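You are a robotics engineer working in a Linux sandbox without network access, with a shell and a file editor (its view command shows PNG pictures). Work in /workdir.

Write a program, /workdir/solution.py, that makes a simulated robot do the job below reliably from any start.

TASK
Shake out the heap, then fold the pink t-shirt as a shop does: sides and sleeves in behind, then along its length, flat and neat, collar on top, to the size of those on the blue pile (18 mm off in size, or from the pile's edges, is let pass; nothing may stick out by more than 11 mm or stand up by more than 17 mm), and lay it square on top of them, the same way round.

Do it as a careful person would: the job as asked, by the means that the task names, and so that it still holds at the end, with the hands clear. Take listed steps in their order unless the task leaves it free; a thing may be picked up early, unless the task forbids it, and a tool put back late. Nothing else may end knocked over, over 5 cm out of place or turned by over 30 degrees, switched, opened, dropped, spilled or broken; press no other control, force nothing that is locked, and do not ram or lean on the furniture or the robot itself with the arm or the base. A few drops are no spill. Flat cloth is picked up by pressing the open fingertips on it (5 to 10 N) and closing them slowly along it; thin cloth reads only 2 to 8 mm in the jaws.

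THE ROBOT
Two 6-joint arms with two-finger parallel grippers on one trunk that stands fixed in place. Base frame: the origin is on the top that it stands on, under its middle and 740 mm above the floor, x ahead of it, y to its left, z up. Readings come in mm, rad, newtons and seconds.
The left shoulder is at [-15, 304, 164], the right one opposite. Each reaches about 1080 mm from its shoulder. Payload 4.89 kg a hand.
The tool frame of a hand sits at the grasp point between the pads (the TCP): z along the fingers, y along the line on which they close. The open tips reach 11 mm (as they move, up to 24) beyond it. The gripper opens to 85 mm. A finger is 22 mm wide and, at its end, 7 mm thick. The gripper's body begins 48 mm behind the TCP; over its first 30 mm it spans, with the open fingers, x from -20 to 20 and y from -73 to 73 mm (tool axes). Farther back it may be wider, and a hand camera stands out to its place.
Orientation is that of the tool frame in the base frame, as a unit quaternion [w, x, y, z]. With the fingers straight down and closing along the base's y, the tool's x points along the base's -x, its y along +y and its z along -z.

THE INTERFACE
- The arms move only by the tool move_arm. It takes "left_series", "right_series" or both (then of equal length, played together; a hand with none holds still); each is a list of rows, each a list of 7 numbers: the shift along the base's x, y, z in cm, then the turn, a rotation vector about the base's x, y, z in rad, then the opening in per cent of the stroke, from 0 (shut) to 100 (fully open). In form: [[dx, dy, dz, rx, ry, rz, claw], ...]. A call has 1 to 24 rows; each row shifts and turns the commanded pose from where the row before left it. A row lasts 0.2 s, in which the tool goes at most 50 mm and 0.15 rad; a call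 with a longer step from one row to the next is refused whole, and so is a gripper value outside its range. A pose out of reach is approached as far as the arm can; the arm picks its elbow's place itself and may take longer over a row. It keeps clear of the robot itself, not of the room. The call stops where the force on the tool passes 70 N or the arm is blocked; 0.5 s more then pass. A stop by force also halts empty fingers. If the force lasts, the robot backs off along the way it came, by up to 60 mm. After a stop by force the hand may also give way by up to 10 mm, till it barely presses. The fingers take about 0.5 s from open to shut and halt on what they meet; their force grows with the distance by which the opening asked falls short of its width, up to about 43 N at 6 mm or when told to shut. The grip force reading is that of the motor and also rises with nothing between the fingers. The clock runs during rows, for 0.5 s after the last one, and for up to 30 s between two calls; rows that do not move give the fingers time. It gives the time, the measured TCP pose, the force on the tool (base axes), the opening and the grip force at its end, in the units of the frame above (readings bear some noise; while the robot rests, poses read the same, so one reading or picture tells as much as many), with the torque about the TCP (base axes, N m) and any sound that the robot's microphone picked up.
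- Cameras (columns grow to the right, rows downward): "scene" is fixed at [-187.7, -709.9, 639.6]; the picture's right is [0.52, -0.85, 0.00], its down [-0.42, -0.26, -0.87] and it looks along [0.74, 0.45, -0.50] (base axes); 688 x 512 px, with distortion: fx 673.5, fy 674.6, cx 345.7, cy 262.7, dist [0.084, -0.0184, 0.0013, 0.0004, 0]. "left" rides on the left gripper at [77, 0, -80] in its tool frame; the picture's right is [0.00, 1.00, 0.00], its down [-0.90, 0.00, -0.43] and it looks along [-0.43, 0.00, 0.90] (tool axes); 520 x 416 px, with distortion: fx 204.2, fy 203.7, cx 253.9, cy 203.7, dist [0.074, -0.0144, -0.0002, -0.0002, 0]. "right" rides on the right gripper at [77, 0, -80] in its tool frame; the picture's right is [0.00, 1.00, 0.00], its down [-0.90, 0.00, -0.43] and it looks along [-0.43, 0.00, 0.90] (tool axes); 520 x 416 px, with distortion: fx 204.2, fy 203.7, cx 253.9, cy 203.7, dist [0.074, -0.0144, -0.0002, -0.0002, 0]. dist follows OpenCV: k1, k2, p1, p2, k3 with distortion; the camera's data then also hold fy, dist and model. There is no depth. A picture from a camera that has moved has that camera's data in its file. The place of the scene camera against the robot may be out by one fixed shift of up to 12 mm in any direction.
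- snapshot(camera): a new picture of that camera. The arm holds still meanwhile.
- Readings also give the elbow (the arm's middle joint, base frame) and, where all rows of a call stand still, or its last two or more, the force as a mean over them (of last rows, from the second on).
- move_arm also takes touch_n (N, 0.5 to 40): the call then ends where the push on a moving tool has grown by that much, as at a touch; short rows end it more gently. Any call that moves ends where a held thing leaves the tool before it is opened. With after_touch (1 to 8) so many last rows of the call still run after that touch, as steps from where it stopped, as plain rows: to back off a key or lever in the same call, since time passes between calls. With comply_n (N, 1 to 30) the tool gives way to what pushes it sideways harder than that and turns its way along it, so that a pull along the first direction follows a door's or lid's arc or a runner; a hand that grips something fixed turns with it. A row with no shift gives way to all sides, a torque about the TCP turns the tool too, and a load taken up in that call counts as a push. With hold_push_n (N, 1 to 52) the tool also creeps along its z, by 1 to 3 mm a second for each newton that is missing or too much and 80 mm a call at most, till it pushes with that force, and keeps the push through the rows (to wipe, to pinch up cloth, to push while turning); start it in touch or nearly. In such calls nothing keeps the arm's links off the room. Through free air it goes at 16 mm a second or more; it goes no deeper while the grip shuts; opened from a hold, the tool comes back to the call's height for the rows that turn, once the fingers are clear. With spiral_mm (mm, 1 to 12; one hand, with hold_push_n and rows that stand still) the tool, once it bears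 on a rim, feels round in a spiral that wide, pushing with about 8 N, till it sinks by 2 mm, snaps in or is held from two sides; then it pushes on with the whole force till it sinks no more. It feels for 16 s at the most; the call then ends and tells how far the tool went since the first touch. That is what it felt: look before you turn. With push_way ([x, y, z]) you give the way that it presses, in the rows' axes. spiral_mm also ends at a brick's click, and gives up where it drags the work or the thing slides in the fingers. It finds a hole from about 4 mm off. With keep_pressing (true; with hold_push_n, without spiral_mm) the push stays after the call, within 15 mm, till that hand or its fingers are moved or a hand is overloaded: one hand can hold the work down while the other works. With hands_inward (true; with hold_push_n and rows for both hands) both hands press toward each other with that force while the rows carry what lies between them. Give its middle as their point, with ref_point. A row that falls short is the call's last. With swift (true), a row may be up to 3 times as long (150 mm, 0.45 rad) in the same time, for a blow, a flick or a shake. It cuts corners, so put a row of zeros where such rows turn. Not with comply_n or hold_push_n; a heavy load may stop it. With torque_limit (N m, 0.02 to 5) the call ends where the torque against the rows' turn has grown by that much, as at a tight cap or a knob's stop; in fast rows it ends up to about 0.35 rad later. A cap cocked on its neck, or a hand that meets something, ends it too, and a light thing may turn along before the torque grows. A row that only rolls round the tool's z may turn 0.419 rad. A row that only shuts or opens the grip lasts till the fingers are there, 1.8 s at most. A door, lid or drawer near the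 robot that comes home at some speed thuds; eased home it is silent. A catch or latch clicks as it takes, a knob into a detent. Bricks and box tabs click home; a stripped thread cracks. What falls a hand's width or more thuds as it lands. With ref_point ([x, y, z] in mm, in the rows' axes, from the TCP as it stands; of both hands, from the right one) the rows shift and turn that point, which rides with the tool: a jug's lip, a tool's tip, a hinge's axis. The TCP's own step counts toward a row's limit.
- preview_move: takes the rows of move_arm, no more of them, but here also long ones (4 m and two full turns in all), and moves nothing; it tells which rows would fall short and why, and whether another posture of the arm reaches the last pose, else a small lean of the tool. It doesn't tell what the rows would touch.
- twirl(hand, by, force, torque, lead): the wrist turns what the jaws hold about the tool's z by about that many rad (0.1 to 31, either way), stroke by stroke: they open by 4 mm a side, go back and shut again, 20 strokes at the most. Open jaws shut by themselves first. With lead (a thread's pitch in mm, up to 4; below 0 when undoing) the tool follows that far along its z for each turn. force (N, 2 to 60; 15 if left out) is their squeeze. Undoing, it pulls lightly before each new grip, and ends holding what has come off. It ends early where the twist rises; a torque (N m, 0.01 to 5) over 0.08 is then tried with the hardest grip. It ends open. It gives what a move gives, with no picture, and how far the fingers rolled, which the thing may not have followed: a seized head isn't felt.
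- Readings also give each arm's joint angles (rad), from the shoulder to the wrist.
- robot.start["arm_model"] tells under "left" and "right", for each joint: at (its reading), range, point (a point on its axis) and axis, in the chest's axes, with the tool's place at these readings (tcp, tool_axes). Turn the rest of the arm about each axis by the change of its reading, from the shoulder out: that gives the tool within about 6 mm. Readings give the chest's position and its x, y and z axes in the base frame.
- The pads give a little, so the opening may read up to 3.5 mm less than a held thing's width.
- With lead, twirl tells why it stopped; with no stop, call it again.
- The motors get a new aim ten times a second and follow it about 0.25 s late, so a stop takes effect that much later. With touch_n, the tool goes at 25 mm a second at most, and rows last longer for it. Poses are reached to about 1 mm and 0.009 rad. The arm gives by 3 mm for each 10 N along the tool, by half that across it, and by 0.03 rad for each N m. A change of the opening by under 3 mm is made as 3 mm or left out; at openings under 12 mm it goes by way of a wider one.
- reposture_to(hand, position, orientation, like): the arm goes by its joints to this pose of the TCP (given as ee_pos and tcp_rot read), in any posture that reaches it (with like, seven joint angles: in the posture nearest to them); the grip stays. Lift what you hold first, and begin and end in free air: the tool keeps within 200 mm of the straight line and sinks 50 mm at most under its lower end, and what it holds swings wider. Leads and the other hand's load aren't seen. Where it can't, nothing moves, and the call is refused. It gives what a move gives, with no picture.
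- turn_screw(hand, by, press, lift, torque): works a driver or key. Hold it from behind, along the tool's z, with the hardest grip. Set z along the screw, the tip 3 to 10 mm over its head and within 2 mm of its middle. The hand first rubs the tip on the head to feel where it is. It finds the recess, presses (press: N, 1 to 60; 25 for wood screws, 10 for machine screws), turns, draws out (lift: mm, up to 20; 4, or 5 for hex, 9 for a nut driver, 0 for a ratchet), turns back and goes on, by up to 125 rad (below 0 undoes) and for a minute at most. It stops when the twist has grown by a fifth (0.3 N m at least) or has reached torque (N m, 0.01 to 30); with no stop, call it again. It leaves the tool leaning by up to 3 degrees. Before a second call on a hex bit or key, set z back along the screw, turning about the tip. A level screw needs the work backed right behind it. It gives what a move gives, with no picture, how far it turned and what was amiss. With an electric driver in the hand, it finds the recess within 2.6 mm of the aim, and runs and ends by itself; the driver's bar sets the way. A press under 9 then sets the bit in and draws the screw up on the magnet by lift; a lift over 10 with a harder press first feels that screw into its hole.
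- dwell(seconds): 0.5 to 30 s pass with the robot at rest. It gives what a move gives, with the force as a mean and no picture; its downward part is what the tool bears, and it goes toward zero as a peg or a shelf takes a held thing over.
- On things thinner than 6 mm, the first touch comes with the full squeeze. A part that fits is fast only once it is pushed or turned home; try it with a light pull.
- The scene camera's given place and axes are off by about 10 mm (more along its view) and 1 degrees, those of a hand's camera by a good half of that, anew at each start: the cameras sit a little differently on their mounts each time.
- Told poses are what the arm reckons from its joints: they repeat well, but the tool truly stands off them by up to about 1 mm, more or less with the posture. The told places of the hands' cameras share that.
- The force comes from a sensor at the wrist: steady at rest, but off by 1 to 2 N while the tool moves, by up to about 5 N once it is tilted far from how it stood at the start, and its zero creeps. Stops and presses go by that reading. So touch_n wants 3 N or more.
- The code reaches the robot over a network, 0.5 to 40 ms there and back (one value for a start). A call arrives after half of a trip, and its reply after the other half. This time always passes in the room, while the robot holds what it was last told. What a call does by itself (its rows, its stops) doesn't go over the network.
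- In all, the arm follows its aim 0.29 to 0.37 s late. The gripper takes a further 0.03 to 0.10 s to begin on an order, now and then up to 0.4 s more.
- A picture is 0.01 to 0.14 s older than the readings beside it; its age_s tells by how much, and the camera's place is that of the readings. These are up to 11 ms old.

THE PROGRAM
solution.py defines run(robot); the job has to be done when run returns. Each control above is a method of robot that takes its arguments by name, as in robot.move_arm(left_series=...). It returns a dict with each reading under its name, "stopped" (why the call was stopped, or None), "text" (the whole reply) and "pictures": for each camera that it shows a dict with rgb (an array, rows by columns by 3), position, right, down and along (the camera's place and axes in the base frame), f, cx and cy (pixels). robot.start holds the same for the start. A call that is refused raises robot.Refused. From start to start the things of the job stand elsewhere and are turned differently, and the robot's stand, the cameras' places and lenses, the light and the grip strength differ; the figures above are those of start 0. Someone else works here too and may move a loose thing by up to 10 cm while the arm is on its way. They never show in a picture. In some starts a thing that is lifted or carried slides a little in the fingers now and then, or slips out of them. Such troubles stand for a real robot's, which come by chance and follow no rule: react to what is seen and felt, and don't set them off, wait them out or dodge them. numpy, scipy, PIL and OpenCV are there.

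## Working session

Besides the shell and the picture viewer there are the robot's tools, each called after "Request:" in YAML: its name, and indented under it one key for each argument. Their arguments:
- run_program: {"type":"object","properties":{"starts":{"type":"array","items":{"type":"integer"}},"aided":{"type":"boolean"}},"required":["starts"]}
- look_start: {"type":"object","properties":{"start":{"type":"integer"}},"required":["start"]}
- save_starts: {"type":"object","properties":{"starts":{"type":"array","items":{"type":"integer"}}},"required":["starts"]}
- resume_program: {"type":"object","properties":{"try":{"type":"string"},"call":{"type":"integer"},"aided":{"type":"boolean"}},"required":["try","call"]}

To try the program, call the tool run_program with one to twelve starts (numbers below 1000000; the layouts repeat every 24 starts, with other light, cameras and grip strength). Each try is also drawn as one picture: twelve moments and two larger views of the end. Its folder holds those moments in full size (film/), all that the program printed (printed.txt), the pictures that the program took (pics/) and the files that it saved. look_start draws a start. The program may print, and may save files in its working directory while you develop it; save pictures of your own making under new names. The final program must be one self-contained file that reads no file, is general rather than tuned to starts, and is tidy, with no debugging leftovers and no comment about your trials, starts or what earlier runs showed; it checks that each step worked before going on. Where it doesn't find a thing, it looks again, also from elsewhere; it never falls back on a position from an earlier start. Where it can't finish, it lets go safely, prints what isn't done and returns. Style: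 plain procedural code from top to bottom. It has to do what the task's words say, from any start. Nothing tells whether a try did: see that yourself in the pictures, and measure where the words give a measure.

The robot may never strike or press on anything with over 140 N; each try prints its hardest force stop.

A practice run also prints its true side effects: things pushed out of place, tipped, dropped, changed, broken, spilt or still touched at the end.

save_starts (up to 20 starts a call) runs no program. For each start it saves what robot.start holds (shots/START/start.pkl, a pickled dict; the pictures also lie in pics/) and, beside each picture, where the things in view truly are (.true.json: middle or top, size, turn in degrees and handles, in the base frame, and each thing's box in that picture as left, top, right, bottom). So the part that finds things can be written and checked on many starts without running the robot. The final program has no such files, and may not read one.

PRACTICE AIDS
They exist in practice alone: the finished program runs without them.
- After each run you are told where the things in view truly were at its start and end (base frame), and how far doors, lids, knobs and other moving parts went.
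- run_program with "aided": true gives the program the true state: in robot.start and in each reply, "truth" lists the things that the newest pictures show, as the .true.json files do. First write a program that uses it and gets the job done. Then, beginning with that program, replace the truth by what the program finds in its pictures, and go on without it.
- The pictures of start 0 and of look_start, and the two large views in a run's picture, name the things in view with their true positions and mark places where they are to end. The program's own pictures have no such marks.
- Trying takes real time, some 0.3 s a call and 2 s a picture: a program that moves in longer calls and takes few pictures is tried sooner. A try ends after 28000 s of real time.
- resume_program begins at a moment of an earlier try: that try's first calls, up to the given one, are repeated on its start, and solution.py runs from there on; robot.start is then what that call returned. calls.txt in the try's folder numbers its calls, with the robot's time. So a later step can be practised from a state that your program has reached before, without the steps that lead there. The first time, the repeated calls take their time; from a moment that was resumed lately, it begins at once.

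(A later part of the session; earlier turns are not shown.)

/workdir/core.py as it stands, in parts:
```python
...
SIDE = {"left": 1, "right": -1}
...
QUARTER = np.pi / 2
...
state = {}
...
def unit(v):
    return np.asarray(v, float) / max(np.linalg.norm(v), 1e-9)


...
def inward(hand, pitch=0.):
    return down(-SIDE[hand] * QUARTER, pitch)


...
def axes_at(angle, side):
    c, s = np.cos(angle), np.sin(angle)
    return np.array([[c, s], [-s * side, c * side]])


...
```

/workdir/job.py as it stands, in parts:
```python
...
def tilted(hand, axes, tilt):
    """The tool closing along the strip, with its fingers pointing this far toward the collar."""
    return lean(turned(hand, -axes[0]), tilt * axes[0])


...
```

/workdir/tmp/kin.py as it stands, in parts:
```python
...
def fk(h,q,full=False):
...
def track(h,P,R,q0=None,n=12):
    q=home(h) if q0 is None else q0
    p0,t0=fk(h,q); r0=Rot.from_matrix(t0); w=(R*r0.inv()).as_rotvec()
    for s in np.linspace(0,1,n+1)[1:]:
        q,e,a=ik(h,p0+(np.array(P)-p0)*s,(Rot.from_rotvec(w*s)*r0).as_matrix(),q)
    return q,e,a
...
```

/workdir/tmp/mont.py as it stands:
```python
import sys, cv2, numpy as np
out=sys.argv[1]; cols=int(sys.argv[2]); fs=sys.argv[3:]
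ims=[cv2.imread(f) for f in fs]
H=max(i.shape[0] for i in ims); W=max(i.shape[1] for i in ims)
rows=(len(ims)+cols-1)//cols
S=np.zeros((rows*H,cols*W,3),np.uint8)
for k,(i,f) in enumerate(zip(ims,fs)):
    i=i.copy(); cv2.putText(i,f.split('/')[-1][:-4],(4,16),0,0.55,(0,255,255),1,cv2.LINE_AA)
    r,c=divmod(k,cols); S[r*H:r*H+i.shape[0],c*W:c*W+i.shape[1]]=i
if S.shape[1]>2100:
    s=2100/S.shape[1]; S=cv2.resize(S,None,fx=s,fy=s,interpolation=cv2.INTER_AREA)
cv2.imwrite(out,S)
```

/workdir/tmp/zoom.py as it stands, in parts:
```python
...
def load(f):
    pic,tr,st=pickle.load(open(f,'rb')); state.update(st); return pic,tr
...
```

View /workdir/tmp/m.png

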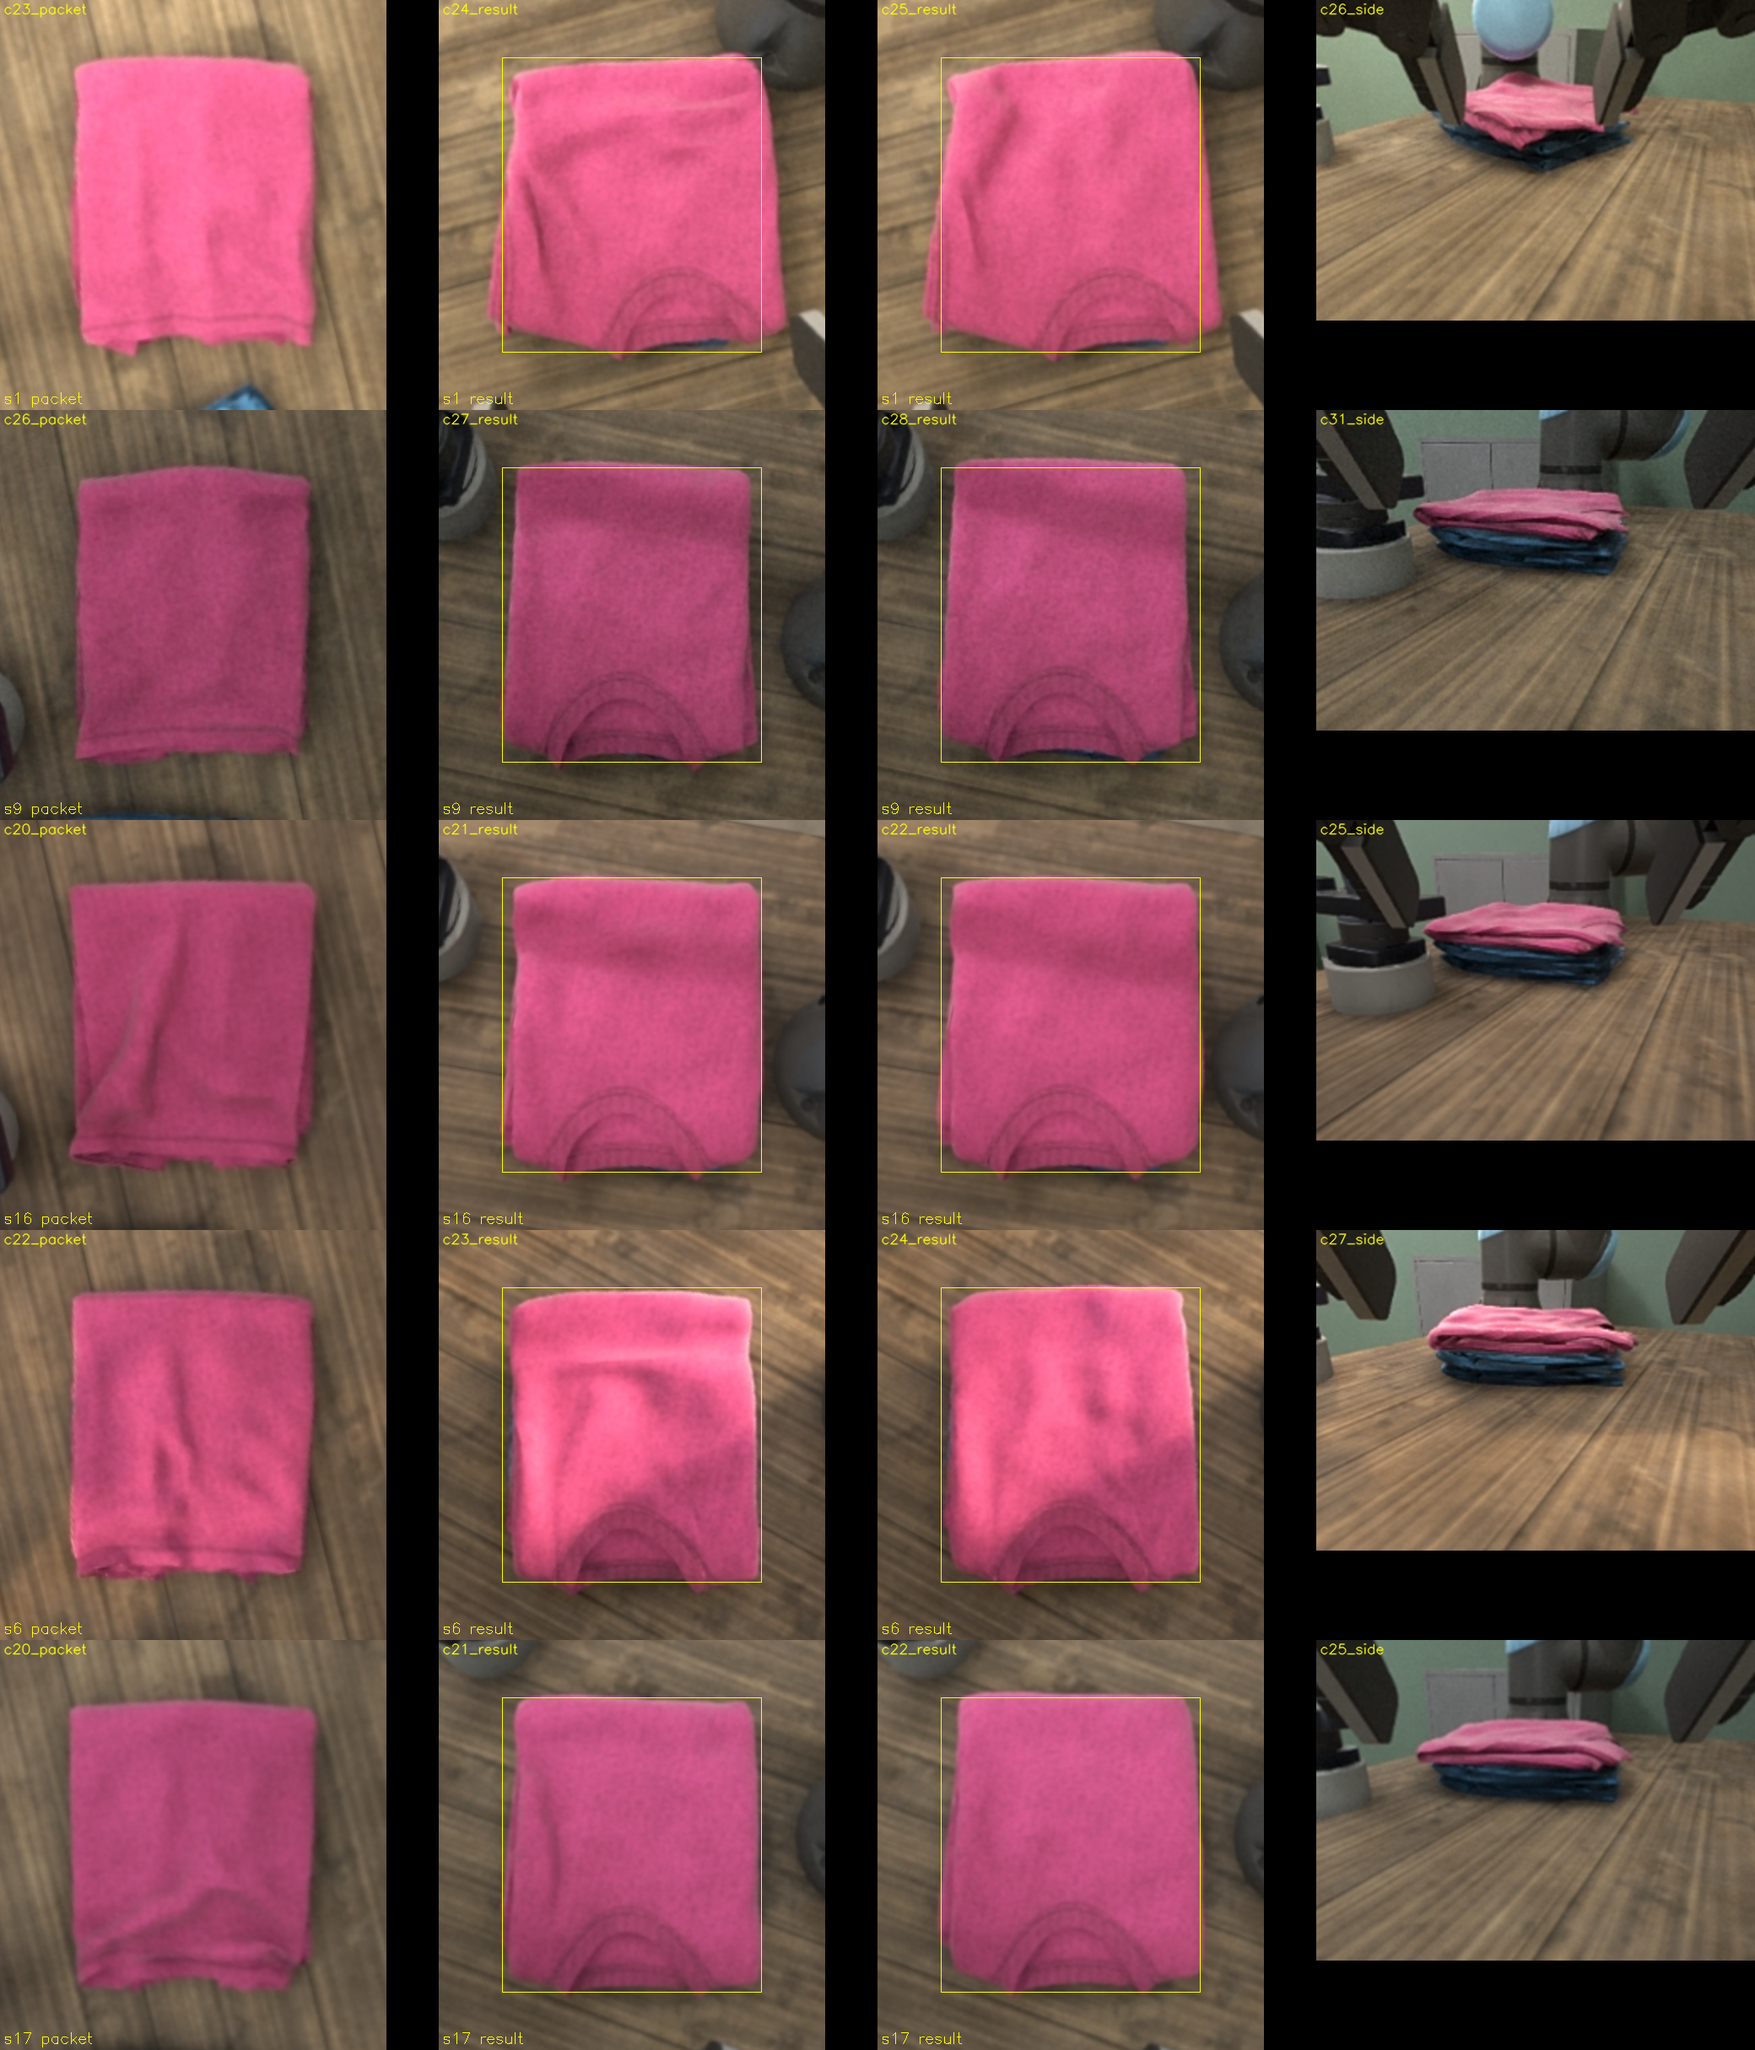

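View /workdir/runs/050_start1/film.png

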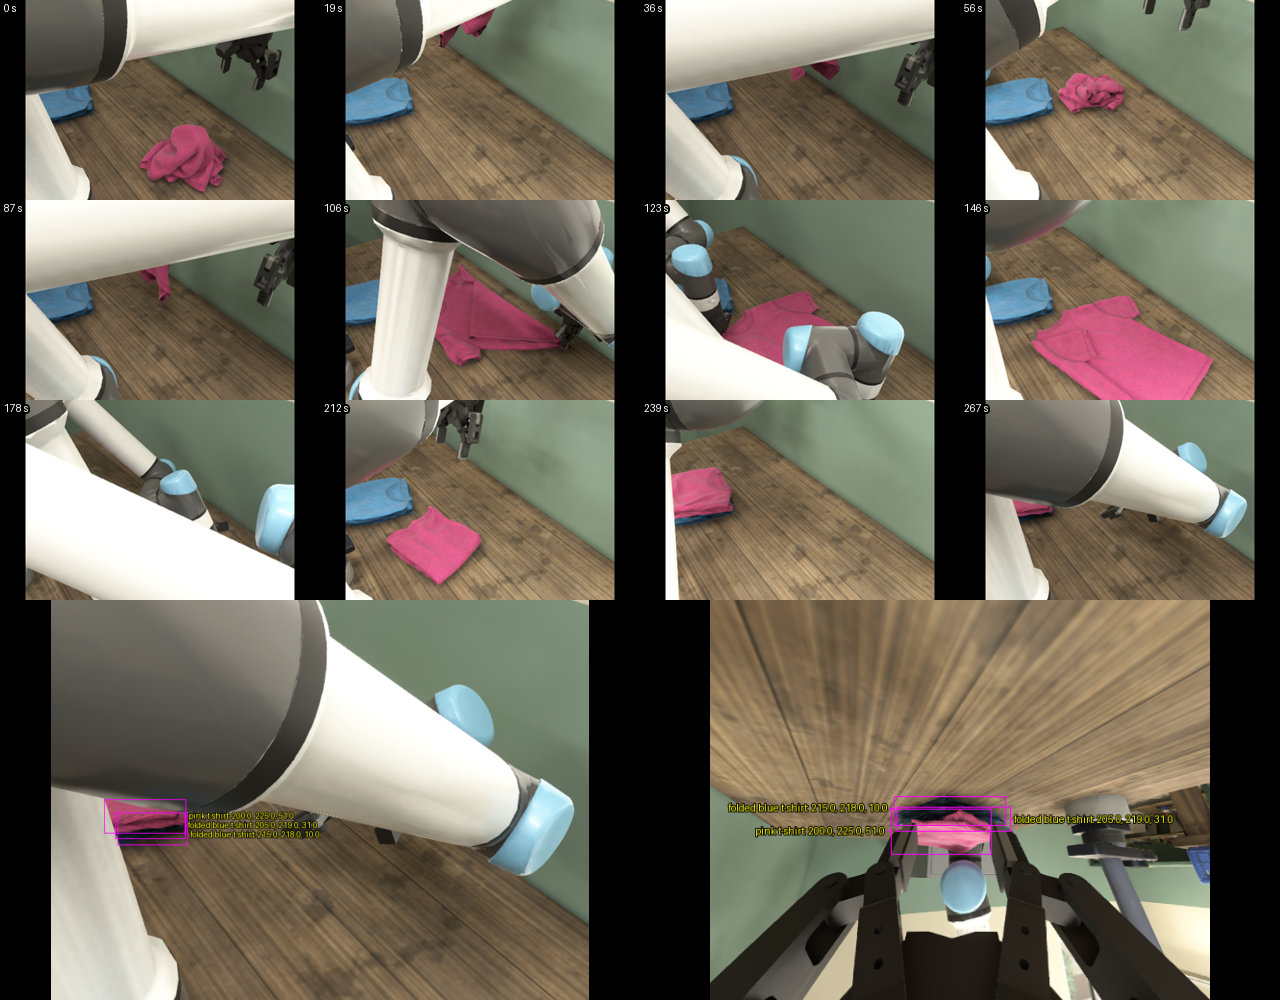

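```bash
cd /workdir; tail -22 runs/050_start1/log.txt | cut -c1-260; echo; echo START9; grep -n -A12 't=200' runs/050_start9/log.txt | cut -c1-420 | head -24; echo START22; grep -B6 -A4 't=166.2' runs/050_start22/log.txt | cut -c1-330; echo START14;  grep -E 't=1(5|6)[0-9]\.' runs/050_start14/log.txt | cut -c1-300; grep -E 't=3(6|7)[0-9]\.' runs/050_start14/log.txt | cut -c1-300 | head -12
```

```text
TRUTH 23 {'centre': [275.0, -70.0, 10.0], 'top_z': 35.0, 'own_corners': [[259.0, 54.0, 4.0], [194.0, 49.0, 9.0], [316.0, -42.0, 8.0], [189.0, -75.0, 11.0]], 'lies_open': 0.26, 'neck': [263.0, 46.0, 1.0]}
[5160s t=215.0] L[ 369 -110  213] F[-0.4  0.   0.5] w39.5 g0.1 R[ 234 -227  215] F[ 0.8  0.3 -0.4] w40.3 g0.2 
[5168s t=216.3] L[ 371 -153   52] F[ 0.2 -0.9  1.2] w39.5 g0.0 R[ 234 -191   54] F[0.4 0.1 0.6] w40.3 g0.1 
[5187s t=217.4] L[ 371 -153   28] F[ 0.6 -1.5  3.1] w39.9 g0.6 R[ 234 -191   29] F[0.7 0.4 1.1] w40.3 g0.5 
[5270s t=220.6] L[ 363 -120   53] F[-0.5 -0.2 -0.7] w6.8 g18.7 R[ 225 -160   54] F[ 0.5  0.3 -0.7] w3.4 g26.1 
[5318s t=222.9] L[340 -31 322] F[-0.5  0.1 -0.3] w6.8 g18.6 R[203 -70 324] F[-0.1  0.7 -0.3] w3.4 g25.7 
[5378s t=226.1] L[375 246 294] F[-0.5 -0.2  0.3] w6.8 g17.7 R[337 105 296] F[ 0.5  1.1 -0.4] w3.4 g25.9 
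[5455s t=229.6] L[124 308  82] F[ 0.6 -5.3  3.9] w6.8 g17.5 R[104 170  82] F[2.  1.3 0.8] w3.4 g25.4 
[5495s t=232.0] L[124 308 106] F[ 0.  -2.6  2. ] w29.6 g0.0 R[104 170 107] F[ 1.3 -0.3  0. ] w30.4 g0.0 ["stopped in row 9 (left hand): the arm was blocked (arm near the robot's body); the commanded pose is now the measured one"]
[5553s t=237.3] L[-108  770  280] F[-0.5  0.4 -0.3] w84.7 g0.0 R[300 -40 280] F[0.1 0.4 0. ] w30.4 g0.1 
[5573s t=239.4] L[-108  770  280] F[-0.6  0.6 -0.5] w84.7 g0.0 R[299 199 295] F[ 1.6 -0.6 -0.3] w85.1 g0.1 
TRUTH 24 {'centre': [202.0, 227.0, 53.0], 'top_z': 83.0, 'own_corners': [[322.0, 248.0, 46.0], [277.0, 79.0, 41.0], [269.0, 194.0, 47.0], [222.0, 162.0, 47.0]], 'lies_open': 0.29, 'neck': [327.0, 231.0, 46.0]}
[5653s t=245.3] L[-108  770  280] F[-0.4  0.2  0. ] w84.7 g0.0 R[205 146  70] F[-1.9 -4.8 20.9] w38.0 g5.1 
[5672s t=246.7] L[-108  770  280] F[-0.7  0.2 -0.1] w84.7 g0.1 R[223 212 109] F[0.2 0.6 0. ] w35.7 g0.0 ['stopped in row 5 (right hand): the held thing left the tool; the commanded pose is now the measured one']
[5742s t=252.1] L[-108  770  280] F[-0.4  0.  -0.3] w84.7 g0.0 R[180 298  87] F[0.4 0.6 0.4] w35.7 g0.0 
[5802s t=256.4] L[-108  770  280] F[-0.4 -0.1 -0.1] w84.7 g0.0 R[103 248 192] F[0.4 0.7 0. ] w35.7 g0.1 
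[5814s t=257.8] L[-108  770  280] F[ 0.  -0.2  0.1] w84.7 g0.2 R[300 198 295] F[ 1.3  0.2 -1. ] w85.1 g0.1 
TRUTH 25 {'centre': [200.0, 225.0, 52.0], 'top_z': 83.0, 'own_corners': [[322.0, 246.0, 46.0], [275.0, 77.0, 40.0], [268.0, 191.0, 47.0], [221.0, 160.0, 47.0]], 'lies_open': 0.3, 'neck': [326.0, 229.0, 45.0]}
[5856s t=261.9] L[470 522 330] F[-0.4  0.3 -0.1] w84.7 g0.0 R[300 -41 280] F[ 0.1  0.8 -0.1] w85.1 g0.0 
[5878s t=264.8] L[470 521 400] F[-0.6  0.3 -0.2] w50.2 g0.0 R[300 -40 350] F[-0.1  0.5 -0.2] w50.5 g0.0 
[5892s t=266.7] L[471 521 400] F[-0.6  0.3 -0.3] w50.2 g0.1 R[ 374 -112  131] F[1.7 0.  1. ] w50.5 g0.1 
TRUTH 26 {'centre': [200.0, 225.0, 51.0], 'top_z': 81.0, 'own_corners': [[322.0, 246.0, 46.0], [275.0, 77.0, 40.0], [268.0, 191.0, 47.0], [221.0, 160.0, 47.0]], 'lies_open': 0.3, 'neck': [326.0, 229.0, 45.0]}

START9
START22
[3967s t=145.4] L[319 -65 223] F[0.1 0.1 0.5] w43.9 g0.1 R[ 349 -589  191] F[-0.1  0.6 -0.1] w43.7 g0.0 
[3969s t=147.1] L[ 348 -394   47] F[0.  0.  0.6] w43.9 g0.1 R[ 349 -589  191] F[0.  0.5 0.2] w43.7 g0.0 
[3997s t=148.2] L[ 349 -394   26] F[-0.5  0.5  6.9] w44.5 g1.1 R[ 349 -589  191] F[0.  0.5 0.4] w43.7 g0.1 
[4166s t=155.8] L[ 342 -361   33] F[ 2.3  1.3 -1.6] w4.4 g6.3 R[ 349 -589  191] F[-0.1  0.5  0.3] w43.7 g0.0 
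[4190s t=157.4] L[ 342 -361   33] F[ 2.1  1.3 -1.5] w4.4 g6.7 R[ 210 -419   51] F[-0.9  0.4 -0.1] w43.7 g0.0 
[4218s t=158.5] L[ 342 -361   33] F[ 2.1  1.3 -1.7] w4.4 g6.3 R[ 210 -419   27] F[-3.1  0.7  5.6] w43.7 g0.0 
[4489s t=166.2] L[ 328 -290  150] F[ 1.9  1.2 -1.3] w4.4 g6.1 R[ 193 -339  135] F[-0.3 -0.6 -0.1] w5.2 g3.8 ['right hand out of reach, approached as far as the arm can: row 11 (row 11: the arm would meet the other arm; short by 25.0 mm and 0.07 rad)']
[4538s t=169.1] L[ 319 -248  220] F[ 1.9  1.2 -1.4] w20.3 g0.0 R[ 184 -298  206] F[-1.1  0.1 -0.2] w20.0 g0.1 
[4539s t=170.3] L[ 379 -128  301] F[ 2.1  1.1 -1.3] w20.3 g0.1 R[ 205 -378  286] F[-0.6  0.  -0.2] w20.0 g0.0 
[4541s t=172.4] L[ 379 -128  371] F[ 1.9  1.5 -2. ] w50.4 g0.1 R[ 204 -378  356] F[-0.8 -0.2 -0.1] w49.9 g0.1 
[4544s t=175.4] L[400 400 350] F[0.1 0.1 0.1] w85.3 g0.1 R[ 315 -240  431] F[ 0.  -0.6 -0.2] w85.3 g0.1 
START14
[3855s t=151.5] L[ 436 -455   52] F[-0.1  0.1  0.3] w44.4 g0.1 R[ 350 -664  193] F[ 0.7 -0.9  0.5] w44.4 g0.1 
[3873s t=152.6] L[ 436 -455   30] F[-0.1  1.2  5.3] w44.8 g0.6 R[ 350 -664  194] F[ 1.  -1.1  0.1] w44.4 g0.0 
[4066s t=160.2] L[ 428 -428   32] F[ 0.7  0.6 -0.4] w0.4 g0.1 R[ 350 -664  193] F[ 0.7 -0.9  0.2] w44.4 g0.0 
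[4092s t=162.3] L[ 429 -428  102] F[ 0.9  1.  -0.4] w50.0 g0.1 R[ 350 -663  263] F[ 1.  -0.2 -0.8] w50.4 g0.2 
[4095s t=165.4] L[399 401 350] F[ 0.1 -0.6  0. ] w85.2 g0.0 R[ 412 -238  430] F[ 0.5 -1.2  1.5] w85.2 g0.0 
[4098s t=167.5] L[419 561 330] F[ 0.2 -0.4 -0.6] w85.2 g0.1 R[ 292 -493  203] F[ 1.1 -1.7 -0.5] w85.2 g0.3 
[4099s t=168.8] L[419 561 330] F[ 0.2 -0.6  0. ] w85.2 g0.1 R[ 292 -493   52] F[ 0.6 -1.   0.2] w50.4 g0.1 
[4110s t=169.9] L[419 561 330] F[ 0.4 -0.6 -0.2] w85.2 g0.0 R[ 293 -493   28] F[1.4 0.9 6.8] w50.8 g1.5 
[6253s t=361.7] L[303  90 298] F[ 0.6 -0.4  1.5] w85.2 g0.0 R[ 186 -130   69] F[ 0.9 -1.2 -0.2] w35.2 g0.1 
[6285s t=365.2] L[303  90 298] F[ 0.6 -0.4  1.2] w85.2 g0.0 R[ 327 -102  150] F[ 0.6 -0.3  0.7] w35.2 g0.2 
[6286s t=367.3] L[301  90 300] F[ 0.5 -0.5  1.2] w85.2 g0.0 R[ 331 -159  330] F[ 0.3 -1.  -0.7] w85.2 g0.1 
[6291s t=369.6] L[307 -72 246] F[ 0.2 -0.1  0.8] w40.0 g0.0 R[ 230 -247  247] F[ 0.8 -0.8 -1.2] w40.0 g0.1 ['left hand out of reach, approached as far as the arm can: row 7 (row 7: the arm would meet the other arm; short by 23.0 mm and 0.244 rad)']
[6292s t=370.5] L[308 -83 235] F[ 0.  -0.1  0.8] w40.0 g0.2 R[ 221 -248  216] F[ 1.  -0.5  0. ] w40.0 g0.1 ['left hand out of reach, approached as far as the arm can: row 1 (row 1: the arm would meet the other arm; short by 26.0 mm and 0.14 rad)']
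[6293s t=371.4] L[308 -89 224] F[ 0.2 -0.2  1.3] w40.0 g0.1 R[ 215 -245  193] F[ 1.4 -1.7 -0.7] w40.0 g0.0 ['left hand out of reach, approached as far as the arm can: row 1 (row 1: the arm would meet the other arm; short by 16.0 mm and 0.07 rad)']
[6295s t=373.3] L[ 310 -114  294] F[ 0.3 -0.2  0.6] w26.0 g0.1 R[ 217 -270  263] F[ 0.5 -0.9 -0.6] w26.0 g0.1 
[6297s t=375.6] L[300  89 300] F[ 0.4 -0.8  1.4] w85.2 g0.0 R[ 332 -160  330] F[ 0.5 -2.  -0.4] w85.2 g0.0 
[6301s t=378.0] L[307 -73 246] F[ 0.1 -0.2  0.9] w40.0 g0.0 R[ 231 -248  246] F[ 0.8 -0.6  0.2] w40.0 g0.1 ['left hand out of reach, approached as far as the arm can: row 7 (row 7: the arm would meet the other arm; short by 23.0 mm and 0.244 rad)']
[6302s t=378.9] L[308 -84 235] F[0.4 0.2 1.1] w40.0 g0.1 R[ 222 -249  216] F[ 1.  -0.7  0.3] w40.0 g0.1 ['left hand out of reach, approached as far as the arm can: row 1 (row 1: the arm would meet the other arm; short by 26.0 mm and 0.14 rad)']
[6303s t=379.8] L[308 -89 226] F[0.3 0.  1. ] w40.0 g0.1 R[ 216 -246  194] F[ 0.9 -1.2  0.4] w40.0 g0.0 ['left hand out of reach, approached as far as the arm can: row 1 (row 1: the arm would meet the other arm; short by 18.0 mm and 0.087 rad)']
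```

```bash
cd /workdir; cat tmp/kin.py; grep -E 't=2(0|1)[0-9]\.' runs/050_start9/log.txt | cut -c1-420; python3 - <<'E'
import pickle
s=pickle.load(open('shots/0/start.pkl','rb')); print(s['arm_model'])
E
```

```text
import numpy as np, pickle
from scipy.spatial.transform import Rotation as Rot
M=pickle.load(open('/workdir/shots/0/start.pkl','rb'))['arm_model']
CH=np.array([0,0,164.])
IDX=[0,1,3,4,5,6]
def fk(h,q,full=False):
    m=M[h]; R=np.eye(3); t=np.zeros(3); pts=[]; axs=[]
    for i,a in zip(IDX,q):
        p=R@np.array(m['point'][i])+t; ax=R@np.array(m['axis'][i]); ax/=np.linalg.norm(ax)
        pts.append(p+CH); axs.append(ax)
        Q=Rot.from_rotvec(ax*(a-m['at'][i])).as_matrix()
        R=Q@R; t=Q@(t-p)+p
    P=R@np.array(m['tcp'])+t+CH; T=R@np.array(m['tool_axes']).T
    return (P,T,np.array(pts),np.array(axs)) if full else (P,T)
def home(h): return np.array(M[h]['at'])[IDX]
def lim(h): return np.array(M[h]['range'])[IDX]
def ik(h,P,T,q0,it=60):
    q=q0.copy(); L=lim(h)
    for _ in range(it):
        p,t,pts,axs=fk(h,q,True)
        e=np.r_[(P-p)/300,Rot.from_matrix(T@t.T).as_rotvec()]
        if np.linalg.norm(e)<1e-4: break
        J=np.vstack([np.cross(axs,p-pts).T/300,axs.T])
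        dq=J.T@np.linalg.solve(J@J.T+1e-3*np.eye(6),e)
        dq*=min(1,0.3/np.abs(dq).max()); q=np.clip(q+dq,L[:,0],L[:,1])
    p,t=fk(h,q)
    return q,np.linalg.norm(P-p),Rot.from_matrix(T@t.T).magnitude()
def track(h,P,R,q0=None,n=12):
    q=home(h) if q0 is None else q0
    p0,t0=fk(h,q); r0=Rot.from_matrix(t0); w=(R*r0.inv()).as_rotvec()
    for s in np.linspace(0,1,n+1)[1:]:
        q,e,a=ik(h,p0+(np.array(P)-p0)*s,(Rot.from_rotvec(w*s)*r0).as_matrix(),q)
    return q,e,a
DOWN=Rot.from_matrix(np.diag([-1.,1,-1]))
if __name__=='__main__':
    np.set_printoptions(precision=2,suppress=True)
    for x in (200,300,400,500,580):
        row=[]
        for y in (-500,-400,-300,-200,-100,0,100,200,300,400):
            q=None; zm=None
            for z in range(0,900,20):
                q2,e,a=track('right',[x,y,z],DOWN,q,n=12 if q is None else 1)
                if e>1: 
                    if zm is not None: break
                    continue
                q=q2; zm=z
            row.append(zm)
        print(x,row)
[5017s t=202.8] L[ 298 -106  213] F[0.  0.2 0.7] w40.9 g0.0 R[ 169 -210  213] F[ 1.3 -1.4  0.1] w40.3 g0.0 
[5018s t=203.8] L[ 298 -138  127] F[ 0.1  0.5 -0.4] w40.9 g0.1 R[ 169 -181  119] F[ 0.  -0.9  0.2] w40.3 g0.1 ['left hand out of reach, approached as far as the arm can: row 2 (row 2: the arm would meet the other arm; short by 33.0 mm and 0.035 rad)', 'right hand out of reach, approached as far as the arm can: row 2 (row 2: the arm would meet the other arm; short by 25.0 mm and 0.035 rad)']
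[5029s t=205.1] L[ 295 -127   33] F[-0.2  0.4  2.1] w40.9 g0.2 R[ 161 -156   34] F[ 1.6 -1.6  1.7] w40.3 g0.1 
[5077s t=207.1] L[ 301 -152  104] F[-0.4 -0.1 -0.3] w25.2 g0.1 R[ 166 -178  103] F[1.  0.2 0.3] w25.2 g0.0 
[5079s t=210.0] L[241 199 300] F[-0.7 -1.5 -0.5] w85.1 g0.0 R[271 -74 330] F[-0.6 -1.2 -0.1] w85.1 g0.1 
[5085s t=212.9] L[ 301 -106  213] F[0.3 0.5 0. ] w39.6 g0.1 R[ 166 -207  213] F[0.8 0.  1.1] w40.3 g0.1 
[5087s t=214.2] L[ 304 -141  109] F[ 0.7  0.2 -0.1] w39.6 g0.1 R[ 167 -176  109] F[0.1 0.2 0.3] w40.3 g0.1 ['left hand out of reach, approached as far as the arm can: row 2 (row 2: the arm would meet the other arm; short by 14.0 mm and 0.017 rad)', 'right hand out of reach, approached as far as the arm can: row 2 (row 2: the arm would meet the other arm; short by 14.0 mm and 0.017 rad)', 'the right wrist leant on som
[5101s t=215.6] L[ 296 -127   34] F[-0.1 -0.3  1.5] w39.6 g0.5 R[ 160 -151   35] F[1.4 0.4 0.5] w40.3 g0.2 ['the left forearm leant on something, up to 11 N', 'hardest press of base, trunk or arm so far: 34 N']
[5135s t=217.7] L[ 301 -151  105] F[-0.5  0.5 -0.4] w24.8 g0.1 R[ 165 -176  103] F[1.2 0.5 0.4] w25.6 g0.2 ['hardest press of base, trunk or arm so far: 34 N']
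{'left': {'at': [0.57701, 0.46042, 0.0, 1.09903, 1.55893, 1.56748, 0.57334], 'range': [[-2.96706, 2.96706], [-1.65806, 1.95477], [0.0, 0.0], [0.03491, 2.86234], [-1.15192, 4.76475], [-2.96706, 2.96706], [-3.05433, 3.05433]], 'point': [[60.0, 420.0, 0.0], [-15.3, 304.3, 0.0], [-15.3, 304.3, 0.0], [214.4, 311.1, 380.8], [542.9, 97.3, 385.3], [473.6, -9.1, 385.3], [557.2, -64.0, 285.3]], 'axis': [[0.0, 0.0, -1.0], [0.5456, 0.8381, 0.0], [0.0, 0.0, 0.0], [0.5456, 0.8381, 0.0], [-0.5456, -0.8381, 0.0], [0.8381, -0.5456, -0.0004], [0.0022, 0.0025, 1.0]], 'slides': [False, False, False, False, False, False, False], 'tcp': [556.9, -64.3, 143.2], 'tool_axes': [[-1.0, 0.0038, 0.0022], [0.0038, 1.0, -0.0025], [-0.0022, -0.0025, -1.0]]}, 'right': {'at': [-0.79674, -0.07871, 0.0, 1.84202, 1.76435, 1.57027, -0.79674], 'range': [[-2.96706, 2.96706], [-1.65806, 1.95477], [0.0, 0.0], [0.03491, 2.86234], [-1.15192, 4.76475], [-2.96706, 2.96706], [-3.05433, 3.05433]], 'point': [[60.0, -420.0, 0.0], [158.7, -323.5, 0.0], [158.7, -323.5, 0.0], [41.6, -391.2, 423.7], [310.6, -666.3, 348.7], [401.4, -577.6, 348.7], [471.5, -649.1, 248.9]], 'axis': [[0.0, 0.0, 1.0], [0.7151, 0.6991, 0.0], [0.0, 0.0, 0.0], [0.7151, 0.6991, 0.0], [-0.7151, -0.6991, 0.0], [-0.6991, 0.7151, -0.0011], [0.0011, -0.0005, -1.0]], 'slides': [False, False, False, False, False, False, False], 'tcp': [471.6, -649.2, 106.8], 'tool_axes': [[-1.0, 0.0, -0.0011], [0.0, 1.0, -0.0005], [0.0011, -0.0005, -1.0]]}}
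```

```bash
cd /workdir; cat > tmp/caps.py <<'E'
import sys,pickle; sys.path.insert(0,'/workdir'); sys.path.insert(0,'/workdir/tmp')
import kin
from job import *
np.set_printoptions(precision=0,suppress=True,linewidth=220)
PILES=pickle.load(open('/workdir/tmp/piles.pkl','rb'))
def layout(n):
    state['wall']=543 if n in(9,16,22,23) else 593 if n in(3,5,17,21) else 643
    c,a=PILES[n]; state['pile']=np.array(c[:2]),axes_at(a,1)
Q={}
def joints(h,p,r):
    if h not in Q: Q[h]=kin.track(h,[400,SIDE[h]*100,300],inward(h))[0]
    q,e,a=kin.track(h,p,r,Q[h],n=4); return q,e
def capsules(h,p,r):
    q,e=joints(h,p,r); P,T,pts,axs=kin.fk(h,q,True); z=T[:,2]; w=P-242*z
    d5=unit(pts[4]-pts[3]); d6=unit(w-pts[4]); el=pts[2]-axs[2]*((pts[2]-pts[3])@axs[2])
    sh=pts[1]; b=pts[0]; dsh=unit(sh-b)
    return {'fore':(el,pts[3],38),'w1':(pts[3]-20*d5,pts[4]-7*d5,40),'w2':(pts[4]-10*d6,pts[4]+110*d6,40),'w3':(w-20*z,w+100*z,40),
            'grip':(w+100*z,P-80*z,40),'cam':(P+T@[77,0,-80],P+T@[50,0,-100],22),'upper':(sh,pts[2]+dsh*131,50),'elbow':(el,el+dsh*140,55),'sh':(b+38*dsh,b+158*dsh,60)},e,q
def segd(a,b,c,d):
    s=np.linspace(0,1,25)[:,None]; A=a+(b-a)*s; t=np.clip((A-c)@(d-c)/((d-c)@(d-c)),0,1)[:,None]
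    return np.linalg.norm(A-c-(d-c)*t,axis=1).min()
def gap(L,R):
    (A,e1,_),(B,e2,_)=capsules('left',*L[:2]),capsules('right',*R[:2])
    g=min((segd(*a[:2],*b[:2])-a[2]-b[2],i,j) for i,a in A.items() for j,b in B.items())
    return round(g[0]),g[1],g[2],round(max(e1,e2))
def own(h,L):
    A,e,q=capsules(h,*L[:2])
    g=min((segd(*A[i][:2],*A[j][:2])-A[i][2]-A[j][2],i,j) for i in('w1','w2','w3','grip','cam') for j in('upper','sh'))
    return round(g[0]),g[1],g[2],round(e),round(q[2],2)
if __name__=='__main__':
    axes=axes_at(QUARTER+0.25,-1)
    for L,R,tl,tr in(([298,-138,127],[169,-181,119],.2,.2),([304,-141,109],[167,-176,109],.23,.23),([307,-72,246],[230,-247,247],.1,.1),([308,-89,224],[215,-245,193],.2,.2),
         ([328,-290,150],[193,-339,135],-.45,-.04),([371,-153,28],[234,-191,29],.25,.25),([390,-198,28],[240,-235,28],.25,.25)):
        print(L,R,gap((np.array(L),tilted('left',axes,tl)),(np.array(R),tilted('right',axes,tr))))
E
python3 tmp/caps.py; grep -E 'joint angles' -r runs/050_start14/*.txt | head -3; python3 - <<'E'
import pickle,numpy as np,glob
for f in sorted(glob.glob('/workdir/runs/050_start14/p*.pkl'))[-12:]:
    r=pickle.load(open(f,'rb'))[2]['reply']; print(f[-7:],r['time'],r['left_joint angles'],r['right_joint angles'])
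E
```

```text
[298, -138, 127] [169, -181, 119] (42, 'w2', 'w2', 0)
[304, -141, 109] [167, -176, 109] (43, 'w2', 'w2', 0)
[307, -72, 246] [230, -247, 247] (102, 'w2', 'w2', 0)
[308, -89, 224] [215, -245, 193] (96, 'w2', 'w2', 0)
[328, -290, 150] [193, -339, 135] (70, 'grip', 'grip', 0)
[371, -153, 28] [234, -191, 29] (43, 'w2', 'w2', 0)
[390, -198, 28] [240, -235, 28] (55, 'w2', 'w2', 0)
p26.pkl 298.4 [-0.344, -0.428, 0.0, 1.897, 1.47, 1.571, -0.347] [0.468, 0.113, 0.0, 1.098, 1.037, 1.485, 0.454]
p27.pkl 300.2 [-0.344, -0.428, 0.0, 1.897, 1.47, 1.573, -0.347] [0.613, 0.22, 0.0, 2.005, 1.861, 1.328, 0.565]
p28.pkl 314.6 [-0.346, -0.428, 0.0, 1.895, 1.47, 1.569, -0.351] [0.15, -0.386, 0.0, 1.705, 1.124, 1.543, 0.143]
p29.pkl 348.4 [0.487, -0.075, 0.0, 1.726, 1.292, 1.389, 0.456] [0.335, -0.185, 0.0, 1.738, 1.271, 1.477, 0.318]
p30.pkl 348.4 [0.487, -0.075, 0.0, 1.726, 1.292, 1.389, 0.456] [0.335, -0.185, 0.0, 1.738, 1.271, 1.477, 0.318]
p31.pkl 367.3 [0.49, -0.077, 0.0, 1.724, 1.286, 1.389, 0.457] [0.333, -0.185, 0.0, 1.735, 1.265, 1.473, 0.321]
p32.pkl 367.3 [0.49, -0.077, 0.0, 1.724, 1.286, 1.389, 0.457] [0.333, -0.185, 0.0, 1.735, 1.265, 1.473, 0.321]
p33.pkl 375.6 [0.49, -0.08, 0.0, 1.726, 1.288, 1.382, 0.459] [0.33, -0.187, 0.0, 1.738, 1.267, 1.475, 0.319]
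p34.pkl 375.6 [0.49, -0.08, 0.0, 1.726, 1.288, 1.382, 0.459] [0.33, -0.187, 0.0, 1.738, 1.267, 1.475, 0.319]
p35.pkl 384.0 [0.49, -0.082, 0.0, 1.73, 1.295, 1.384, 0.454] [0.328, -0.185, 0.0, 1.737, 1.262, 1.473, 0.314]
p36.pkl 384.0 [0.49, -0.082, 0.0, 1.73, 1.295, 1.384, 0.454] [0.328, -0.185, 0.0, 1.737, 1.262, 1.473, 0.314]
p37.pkl 392.8 [0.916, 0.344, 0.0, 1.075, 1.203, 1.593, -1.148] [0.187, -0.529, 0.0, 1.944, 1.08, 1.642, 0.103]
```

```bash
cd /workdir; cat > tmp/t2.py <<'E'
import sys; sys.path.insert(0,'/workdir/tmp')
from caps import *
import caps
r=pickle.load(open('/workdir/runs/050_start14/p37.pkl','rb'))[2]['reply']
for h in HANDS:
    q=np.array(r[h+'_joint angles'])[kin.IDX]; P,T,pts,axs=kin.fk(h,q,True); print(h,r[h+'_ee_pos'],P,'wrist',P-242*T[:,2],'cam',P+T@[77,0,-80],r[h+'_elbow']); print(pts)
print(r['text'])
E
python3 tmp/t2.py; grep 't=214.2' runs/050_start9/log.txt; tail -5 runs/050_start14/log.txt | cut -c1-300; ls runs/050_start9/film runs/050_start14/film
```

```text
left [309.0, -115.5, 365.8] [ 309. -116.  366.] wrist [ 336. -160.  602.] cam [355. -63. 452.] [141.9, 302.2, 564.2]
[[  60.  420.  164.]
 [ -49.  336.  164.]
 [ 142.  302.  564.]
 [ 378.   -5.  623.]
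 [ 277.  -83.  623.]
 [ 325. -142.  504.]]
right [223.2, -270.7, 330.6] [ 223. -270.  331.] wrist [ 298. -239.  559.] cam [ 175. -266.  431.] [-152.1, -453.0, 531.0]
[[  60. -420.  164.]
 [  34. -284.  164.]
 [-152. -453.  531.]
 [ 228. -381.  592.]
 [ 205. -256.  592.]
 [ 267. -252.  465.]]
time: 392.8
left_ee_pos: [309.0, -115.5, 365.8]
left_tcp_rot: [-0.108, 0.854, 0.509, -0.001]
left_contact_force: [0.2, -0.2, 0.4]
left_torque: [0.01, 0.01, -0.01]
left_width: 49.6
left_finger_force: 0.1
left_joint angles: [0.916, 0.344, 0.0, 1.075, 1.203, 1.593, -1.148]
left_elbow: [141.9, 302.2, 564.2]
right_ee_pos: [223.2, -270.7, 330.6]
right_tcp_rot: [-0.159, -0.047, 0.984, -0.059]
right_contact_force: [0.2, -0.7, -0.5]
right_torque: [0.09, 0.06, -0.01]
right_width: 50.0
right_finger_force: 0.1
right_joint angles: [0.187, -0.529, 0.0, 1.944, 1.08, 1.642, 0.103]
right_elbow: [-152.1, -453.0, 531.0]
right hand out of reach, approached as far as the arm can: row 1 (row 1: the arm would meet the other arm; short by 30.0 mm and 0.262 rad)
right joints allow a turn about the tool's z of: [2.967, -3.142]
chest position: [0.2, -0.1, 164.1]
chest axes: [[1.0, 0.0, 0.0], [0.0, 1.0, 0.0], [0.0, 0.0, 1.0]]
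[5087s t=214.2] L[ 304 -141  109] F[ 0.7  0.2 -0.1] w39.6 g0.1 R[ 167 -176  109] F[0.1 0.2 0.3] w40.3 g0.1 ['left hand out of reach, approached as far as the arm can: row 2 (row 2: the arm would meet the other arm; short by 14.0 mm and 0.017 rad)', 'right hand out of reach, approached as far as the arm can: row 2 (row 2: the arm would meet the other arm; short by 14.0 mm and 0.017 rad)', 'the right wrist leant on something, up to 50 N', 'hardest press of base, trunk or arm so far: 34 N', 'stopped in row 3 (right hand): the arm was blocked (hand on the other arm); the commanded pose is now the measured one']
[6313s t=388.1] L[307 -91 226] F[ 0.2 -0.4  0.7] w39.6 g0.0 R[ 216 -246  193] F[ 0.8 -0.7  0.2] w40.0 g0.1 ['left hand out of reach, approached as far as the arm can: row 1 (row 1: the arm would meet the other arm; short by 15.0 mm and 0.07 rad)']
[6315s t=390.0] L[ 309 -115  296] F[-0.2  0.   0.7] w25.6 g0.0 R[ 218 -271  263] F[ 1.  -1.9 -0.5] w26.0 g0.0 
[6317s t=391.9] L[ 309 -116  366] F[0.1 0.  0.3] w49.6 g0.0 R[ 218 -271  333] F[ 0.  -1.  -0.1] w50.0 g0.0 
[6318s t=392.8] L[ 309 -116  366] F[ 0.2 -0.2  0.4] w49.6 g0.1 R[ 223 -271  331] F[ 0.2 -0.7 -0.5] w50.0 g0.1 ['right hand out of reach, approached as far as the arm can: row 1 (row 1: the arm would meet the other arm; short by 30.0 mm and 0.262 rad)']
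TRUTH 37 {'centre': [240.0, -141.0, 14.0], 'top_z': 59.0, 'own_corners': [[272.0, -22.0, 6.0], [199.0, -24.0, 7.0], [304.0, -124.0, 10.0], [180.0, -135.0, 10.0]], 'lies_open': 0.23, 'neck': [241.0, -29.0, 2.0]}
runs/050_start14/film:
00_0s.png
01_20s.png
02_43s.png
03_71s.png
04_93s.png
05_117s.png
06_150s.png
07_180s.png
08_235s.png
09_286s.png
10_341s.png
11_393s.png

runs/050_start9/film:
00_0s.png
01_20s.png
02_37s.png
03_60s.png
04_84s.png
05_96s.png
06_124s.png
07_141s.png
08_173s.png
09_210s.png
10_235s.png
11_277s.png
```

```bash
cd /workdir; python3 tmp/mont.py tmp/m.png 4 runs/050_start3/o*.png $(ls runs/050_start22/o*.png | tail -4) $(ls runs/050_start1/o*.png | head -3);  grep -E 't=(3|4|5)[0-9]\.' runs/050_start1/log.txt | cut -c1-200; grep -E 't=(8|9)[0-9]\.' runs/050_start3/log.txt | cut -c1-200
```

```text
[1434s t=35.7] L[460  20 649] F[-0.3  2.7 -1.2] w4.6 g5.9 R[ 459 -400  330] F[0.2 0.3 0.2] w85.1 g0.2 
[1480s t=37.6] L[460  20 650] F[-0.7  3.3 -0.9] w4.6 g6.4 R[ 459 -400  330] F[-0.1  0.   0. ] w85.1 g0.0 
[1571s t=41.1] L[480 500  50] F[ 0.  -0.7  0. ] w4.6 g6.5 R[ 480 -150  380] F[ 0.  -0.7 -0.1] w85.1 g0.0 
[1623s t=42.9] L[479 500  50] F[ 0.  -0.5  0.1] w4.6 g6.0 R[588  -8  56] F[-1.3  0.7  0.3] w55.1 g0.1 
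[1652s t=43.9] L[479 500  50] F[ 0.  -0.4  0.2] w4.6 g6.0 R[588  -8  32] F[-1.6  0.   2.4] w55.1 g0.5 
[1833s t=49.6] L[262 211 443] F[ 0.8  0.8 -0.3] w4.6 g6.3 R[ 266 -309  443] F[ 0.8 -0.1  0. ] w0.0 g20.7 
[1923s t=52.2] L[442  90  83] F[-0.1  0.4  0.9] w4.6 g5.9 R[ 442 -330   84] F[0.1 0.  0.2] w0.0 g20.5 
[1979s t=54.2] L[442  91 153] F[ 0.6  0.2 -0.5] w50.5 g0.0 R[ 442 -330  153] F[0.3 0.  0. ] w50.2 g0.0 
[1992s t=56.3] L[400 400 350] F[-0.1  0.2  0.3] w85.1 g0.0 R[ 412 -240  430] F[ 1.  -0.7 -0.5] w84.7 g0.0 
[1996s t=58.2] L[420 562 330] F[-0.5 -0.5 -0.2] w85.1 g0.0 R[463  -4 203] F[ 0.2  0.3 -0.3] w84.7 g0.0 
[2001s t=59.5] L[420 561 330] F[-0.4 -0.6  0. ] w85.1 g0.1 R[463  -4  47] F[-0.2  0.   0.3] w50.2 g0.2 
[2804s t=81.3] L[163 -29 106] F[ 0.1  0.1 -0.8] w30.5 g0.1 R[ 272 -431  105] F[ 0.4  1.1 -1.2] w30.5 g0.1 
[2810s t=83.5] L[401 399 350] F[ 0.1 -0.3  0.3] w84.8 g0.0 R[366 -69 471] F[ 0.4  0.5 -0.7] w85.3 g0.2 
[2814s t=85.5] L[401 399 420] F[-0.2  0.  -0.2] w50.0 g0.1 R[366 -69 541] F[ 0.1  0.9 -0.3] w50.5 g0.0 
[2817s t=87.3] L[421 560 331] F[-0.2  0.1 -0.1] w50.0 g0.0 R[253  60 205] F[ 0.1  0.7 -0.2] w85.3 g0.1 
[2818s t=88.3] L[421 560 331] F[-0.3 -0.1 -0.2] w50.0 g0.0 R[253  60  88] F[ 0.2  0.6 -0.3] w50.5 g0.1 
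[2819s t=89.3] L[421 560 331] F[ 0.2 -0.1 -0.1] w50.0 g0.0 R[253  60  63] F[0.  0.1 0.2] w50.5 g0.1 
[2823s t=93.1] L[437 399 331] F[-0.1  0.5  0. ] w84.8 g0.0 R[436 -19 651] F[-2.1 -1.2  0.3] w0.0 g22.4 
[2827s t=95.3] L[437 399 401] F[ 0.1  0.  -0.4] w50.0 g0.0 R[436 -19 720] F[-1.4 -1.   0.3] w50.5 g0.1 
[2829s t=97.6] L[401 399 351] F[0.5 0.3 0.3] w84.8 g0.1 R[ 366 -240  431] F[1.2 0.4 0.2] w85.3 g0.1 
[2833s t=99.6] L[421 560 330] F[ 0.4  0.1 -0.2] w84.8 g0.2 R[ 252 -432  202] F[0.2 0.4 0.1] w85.3 g0.1 
```

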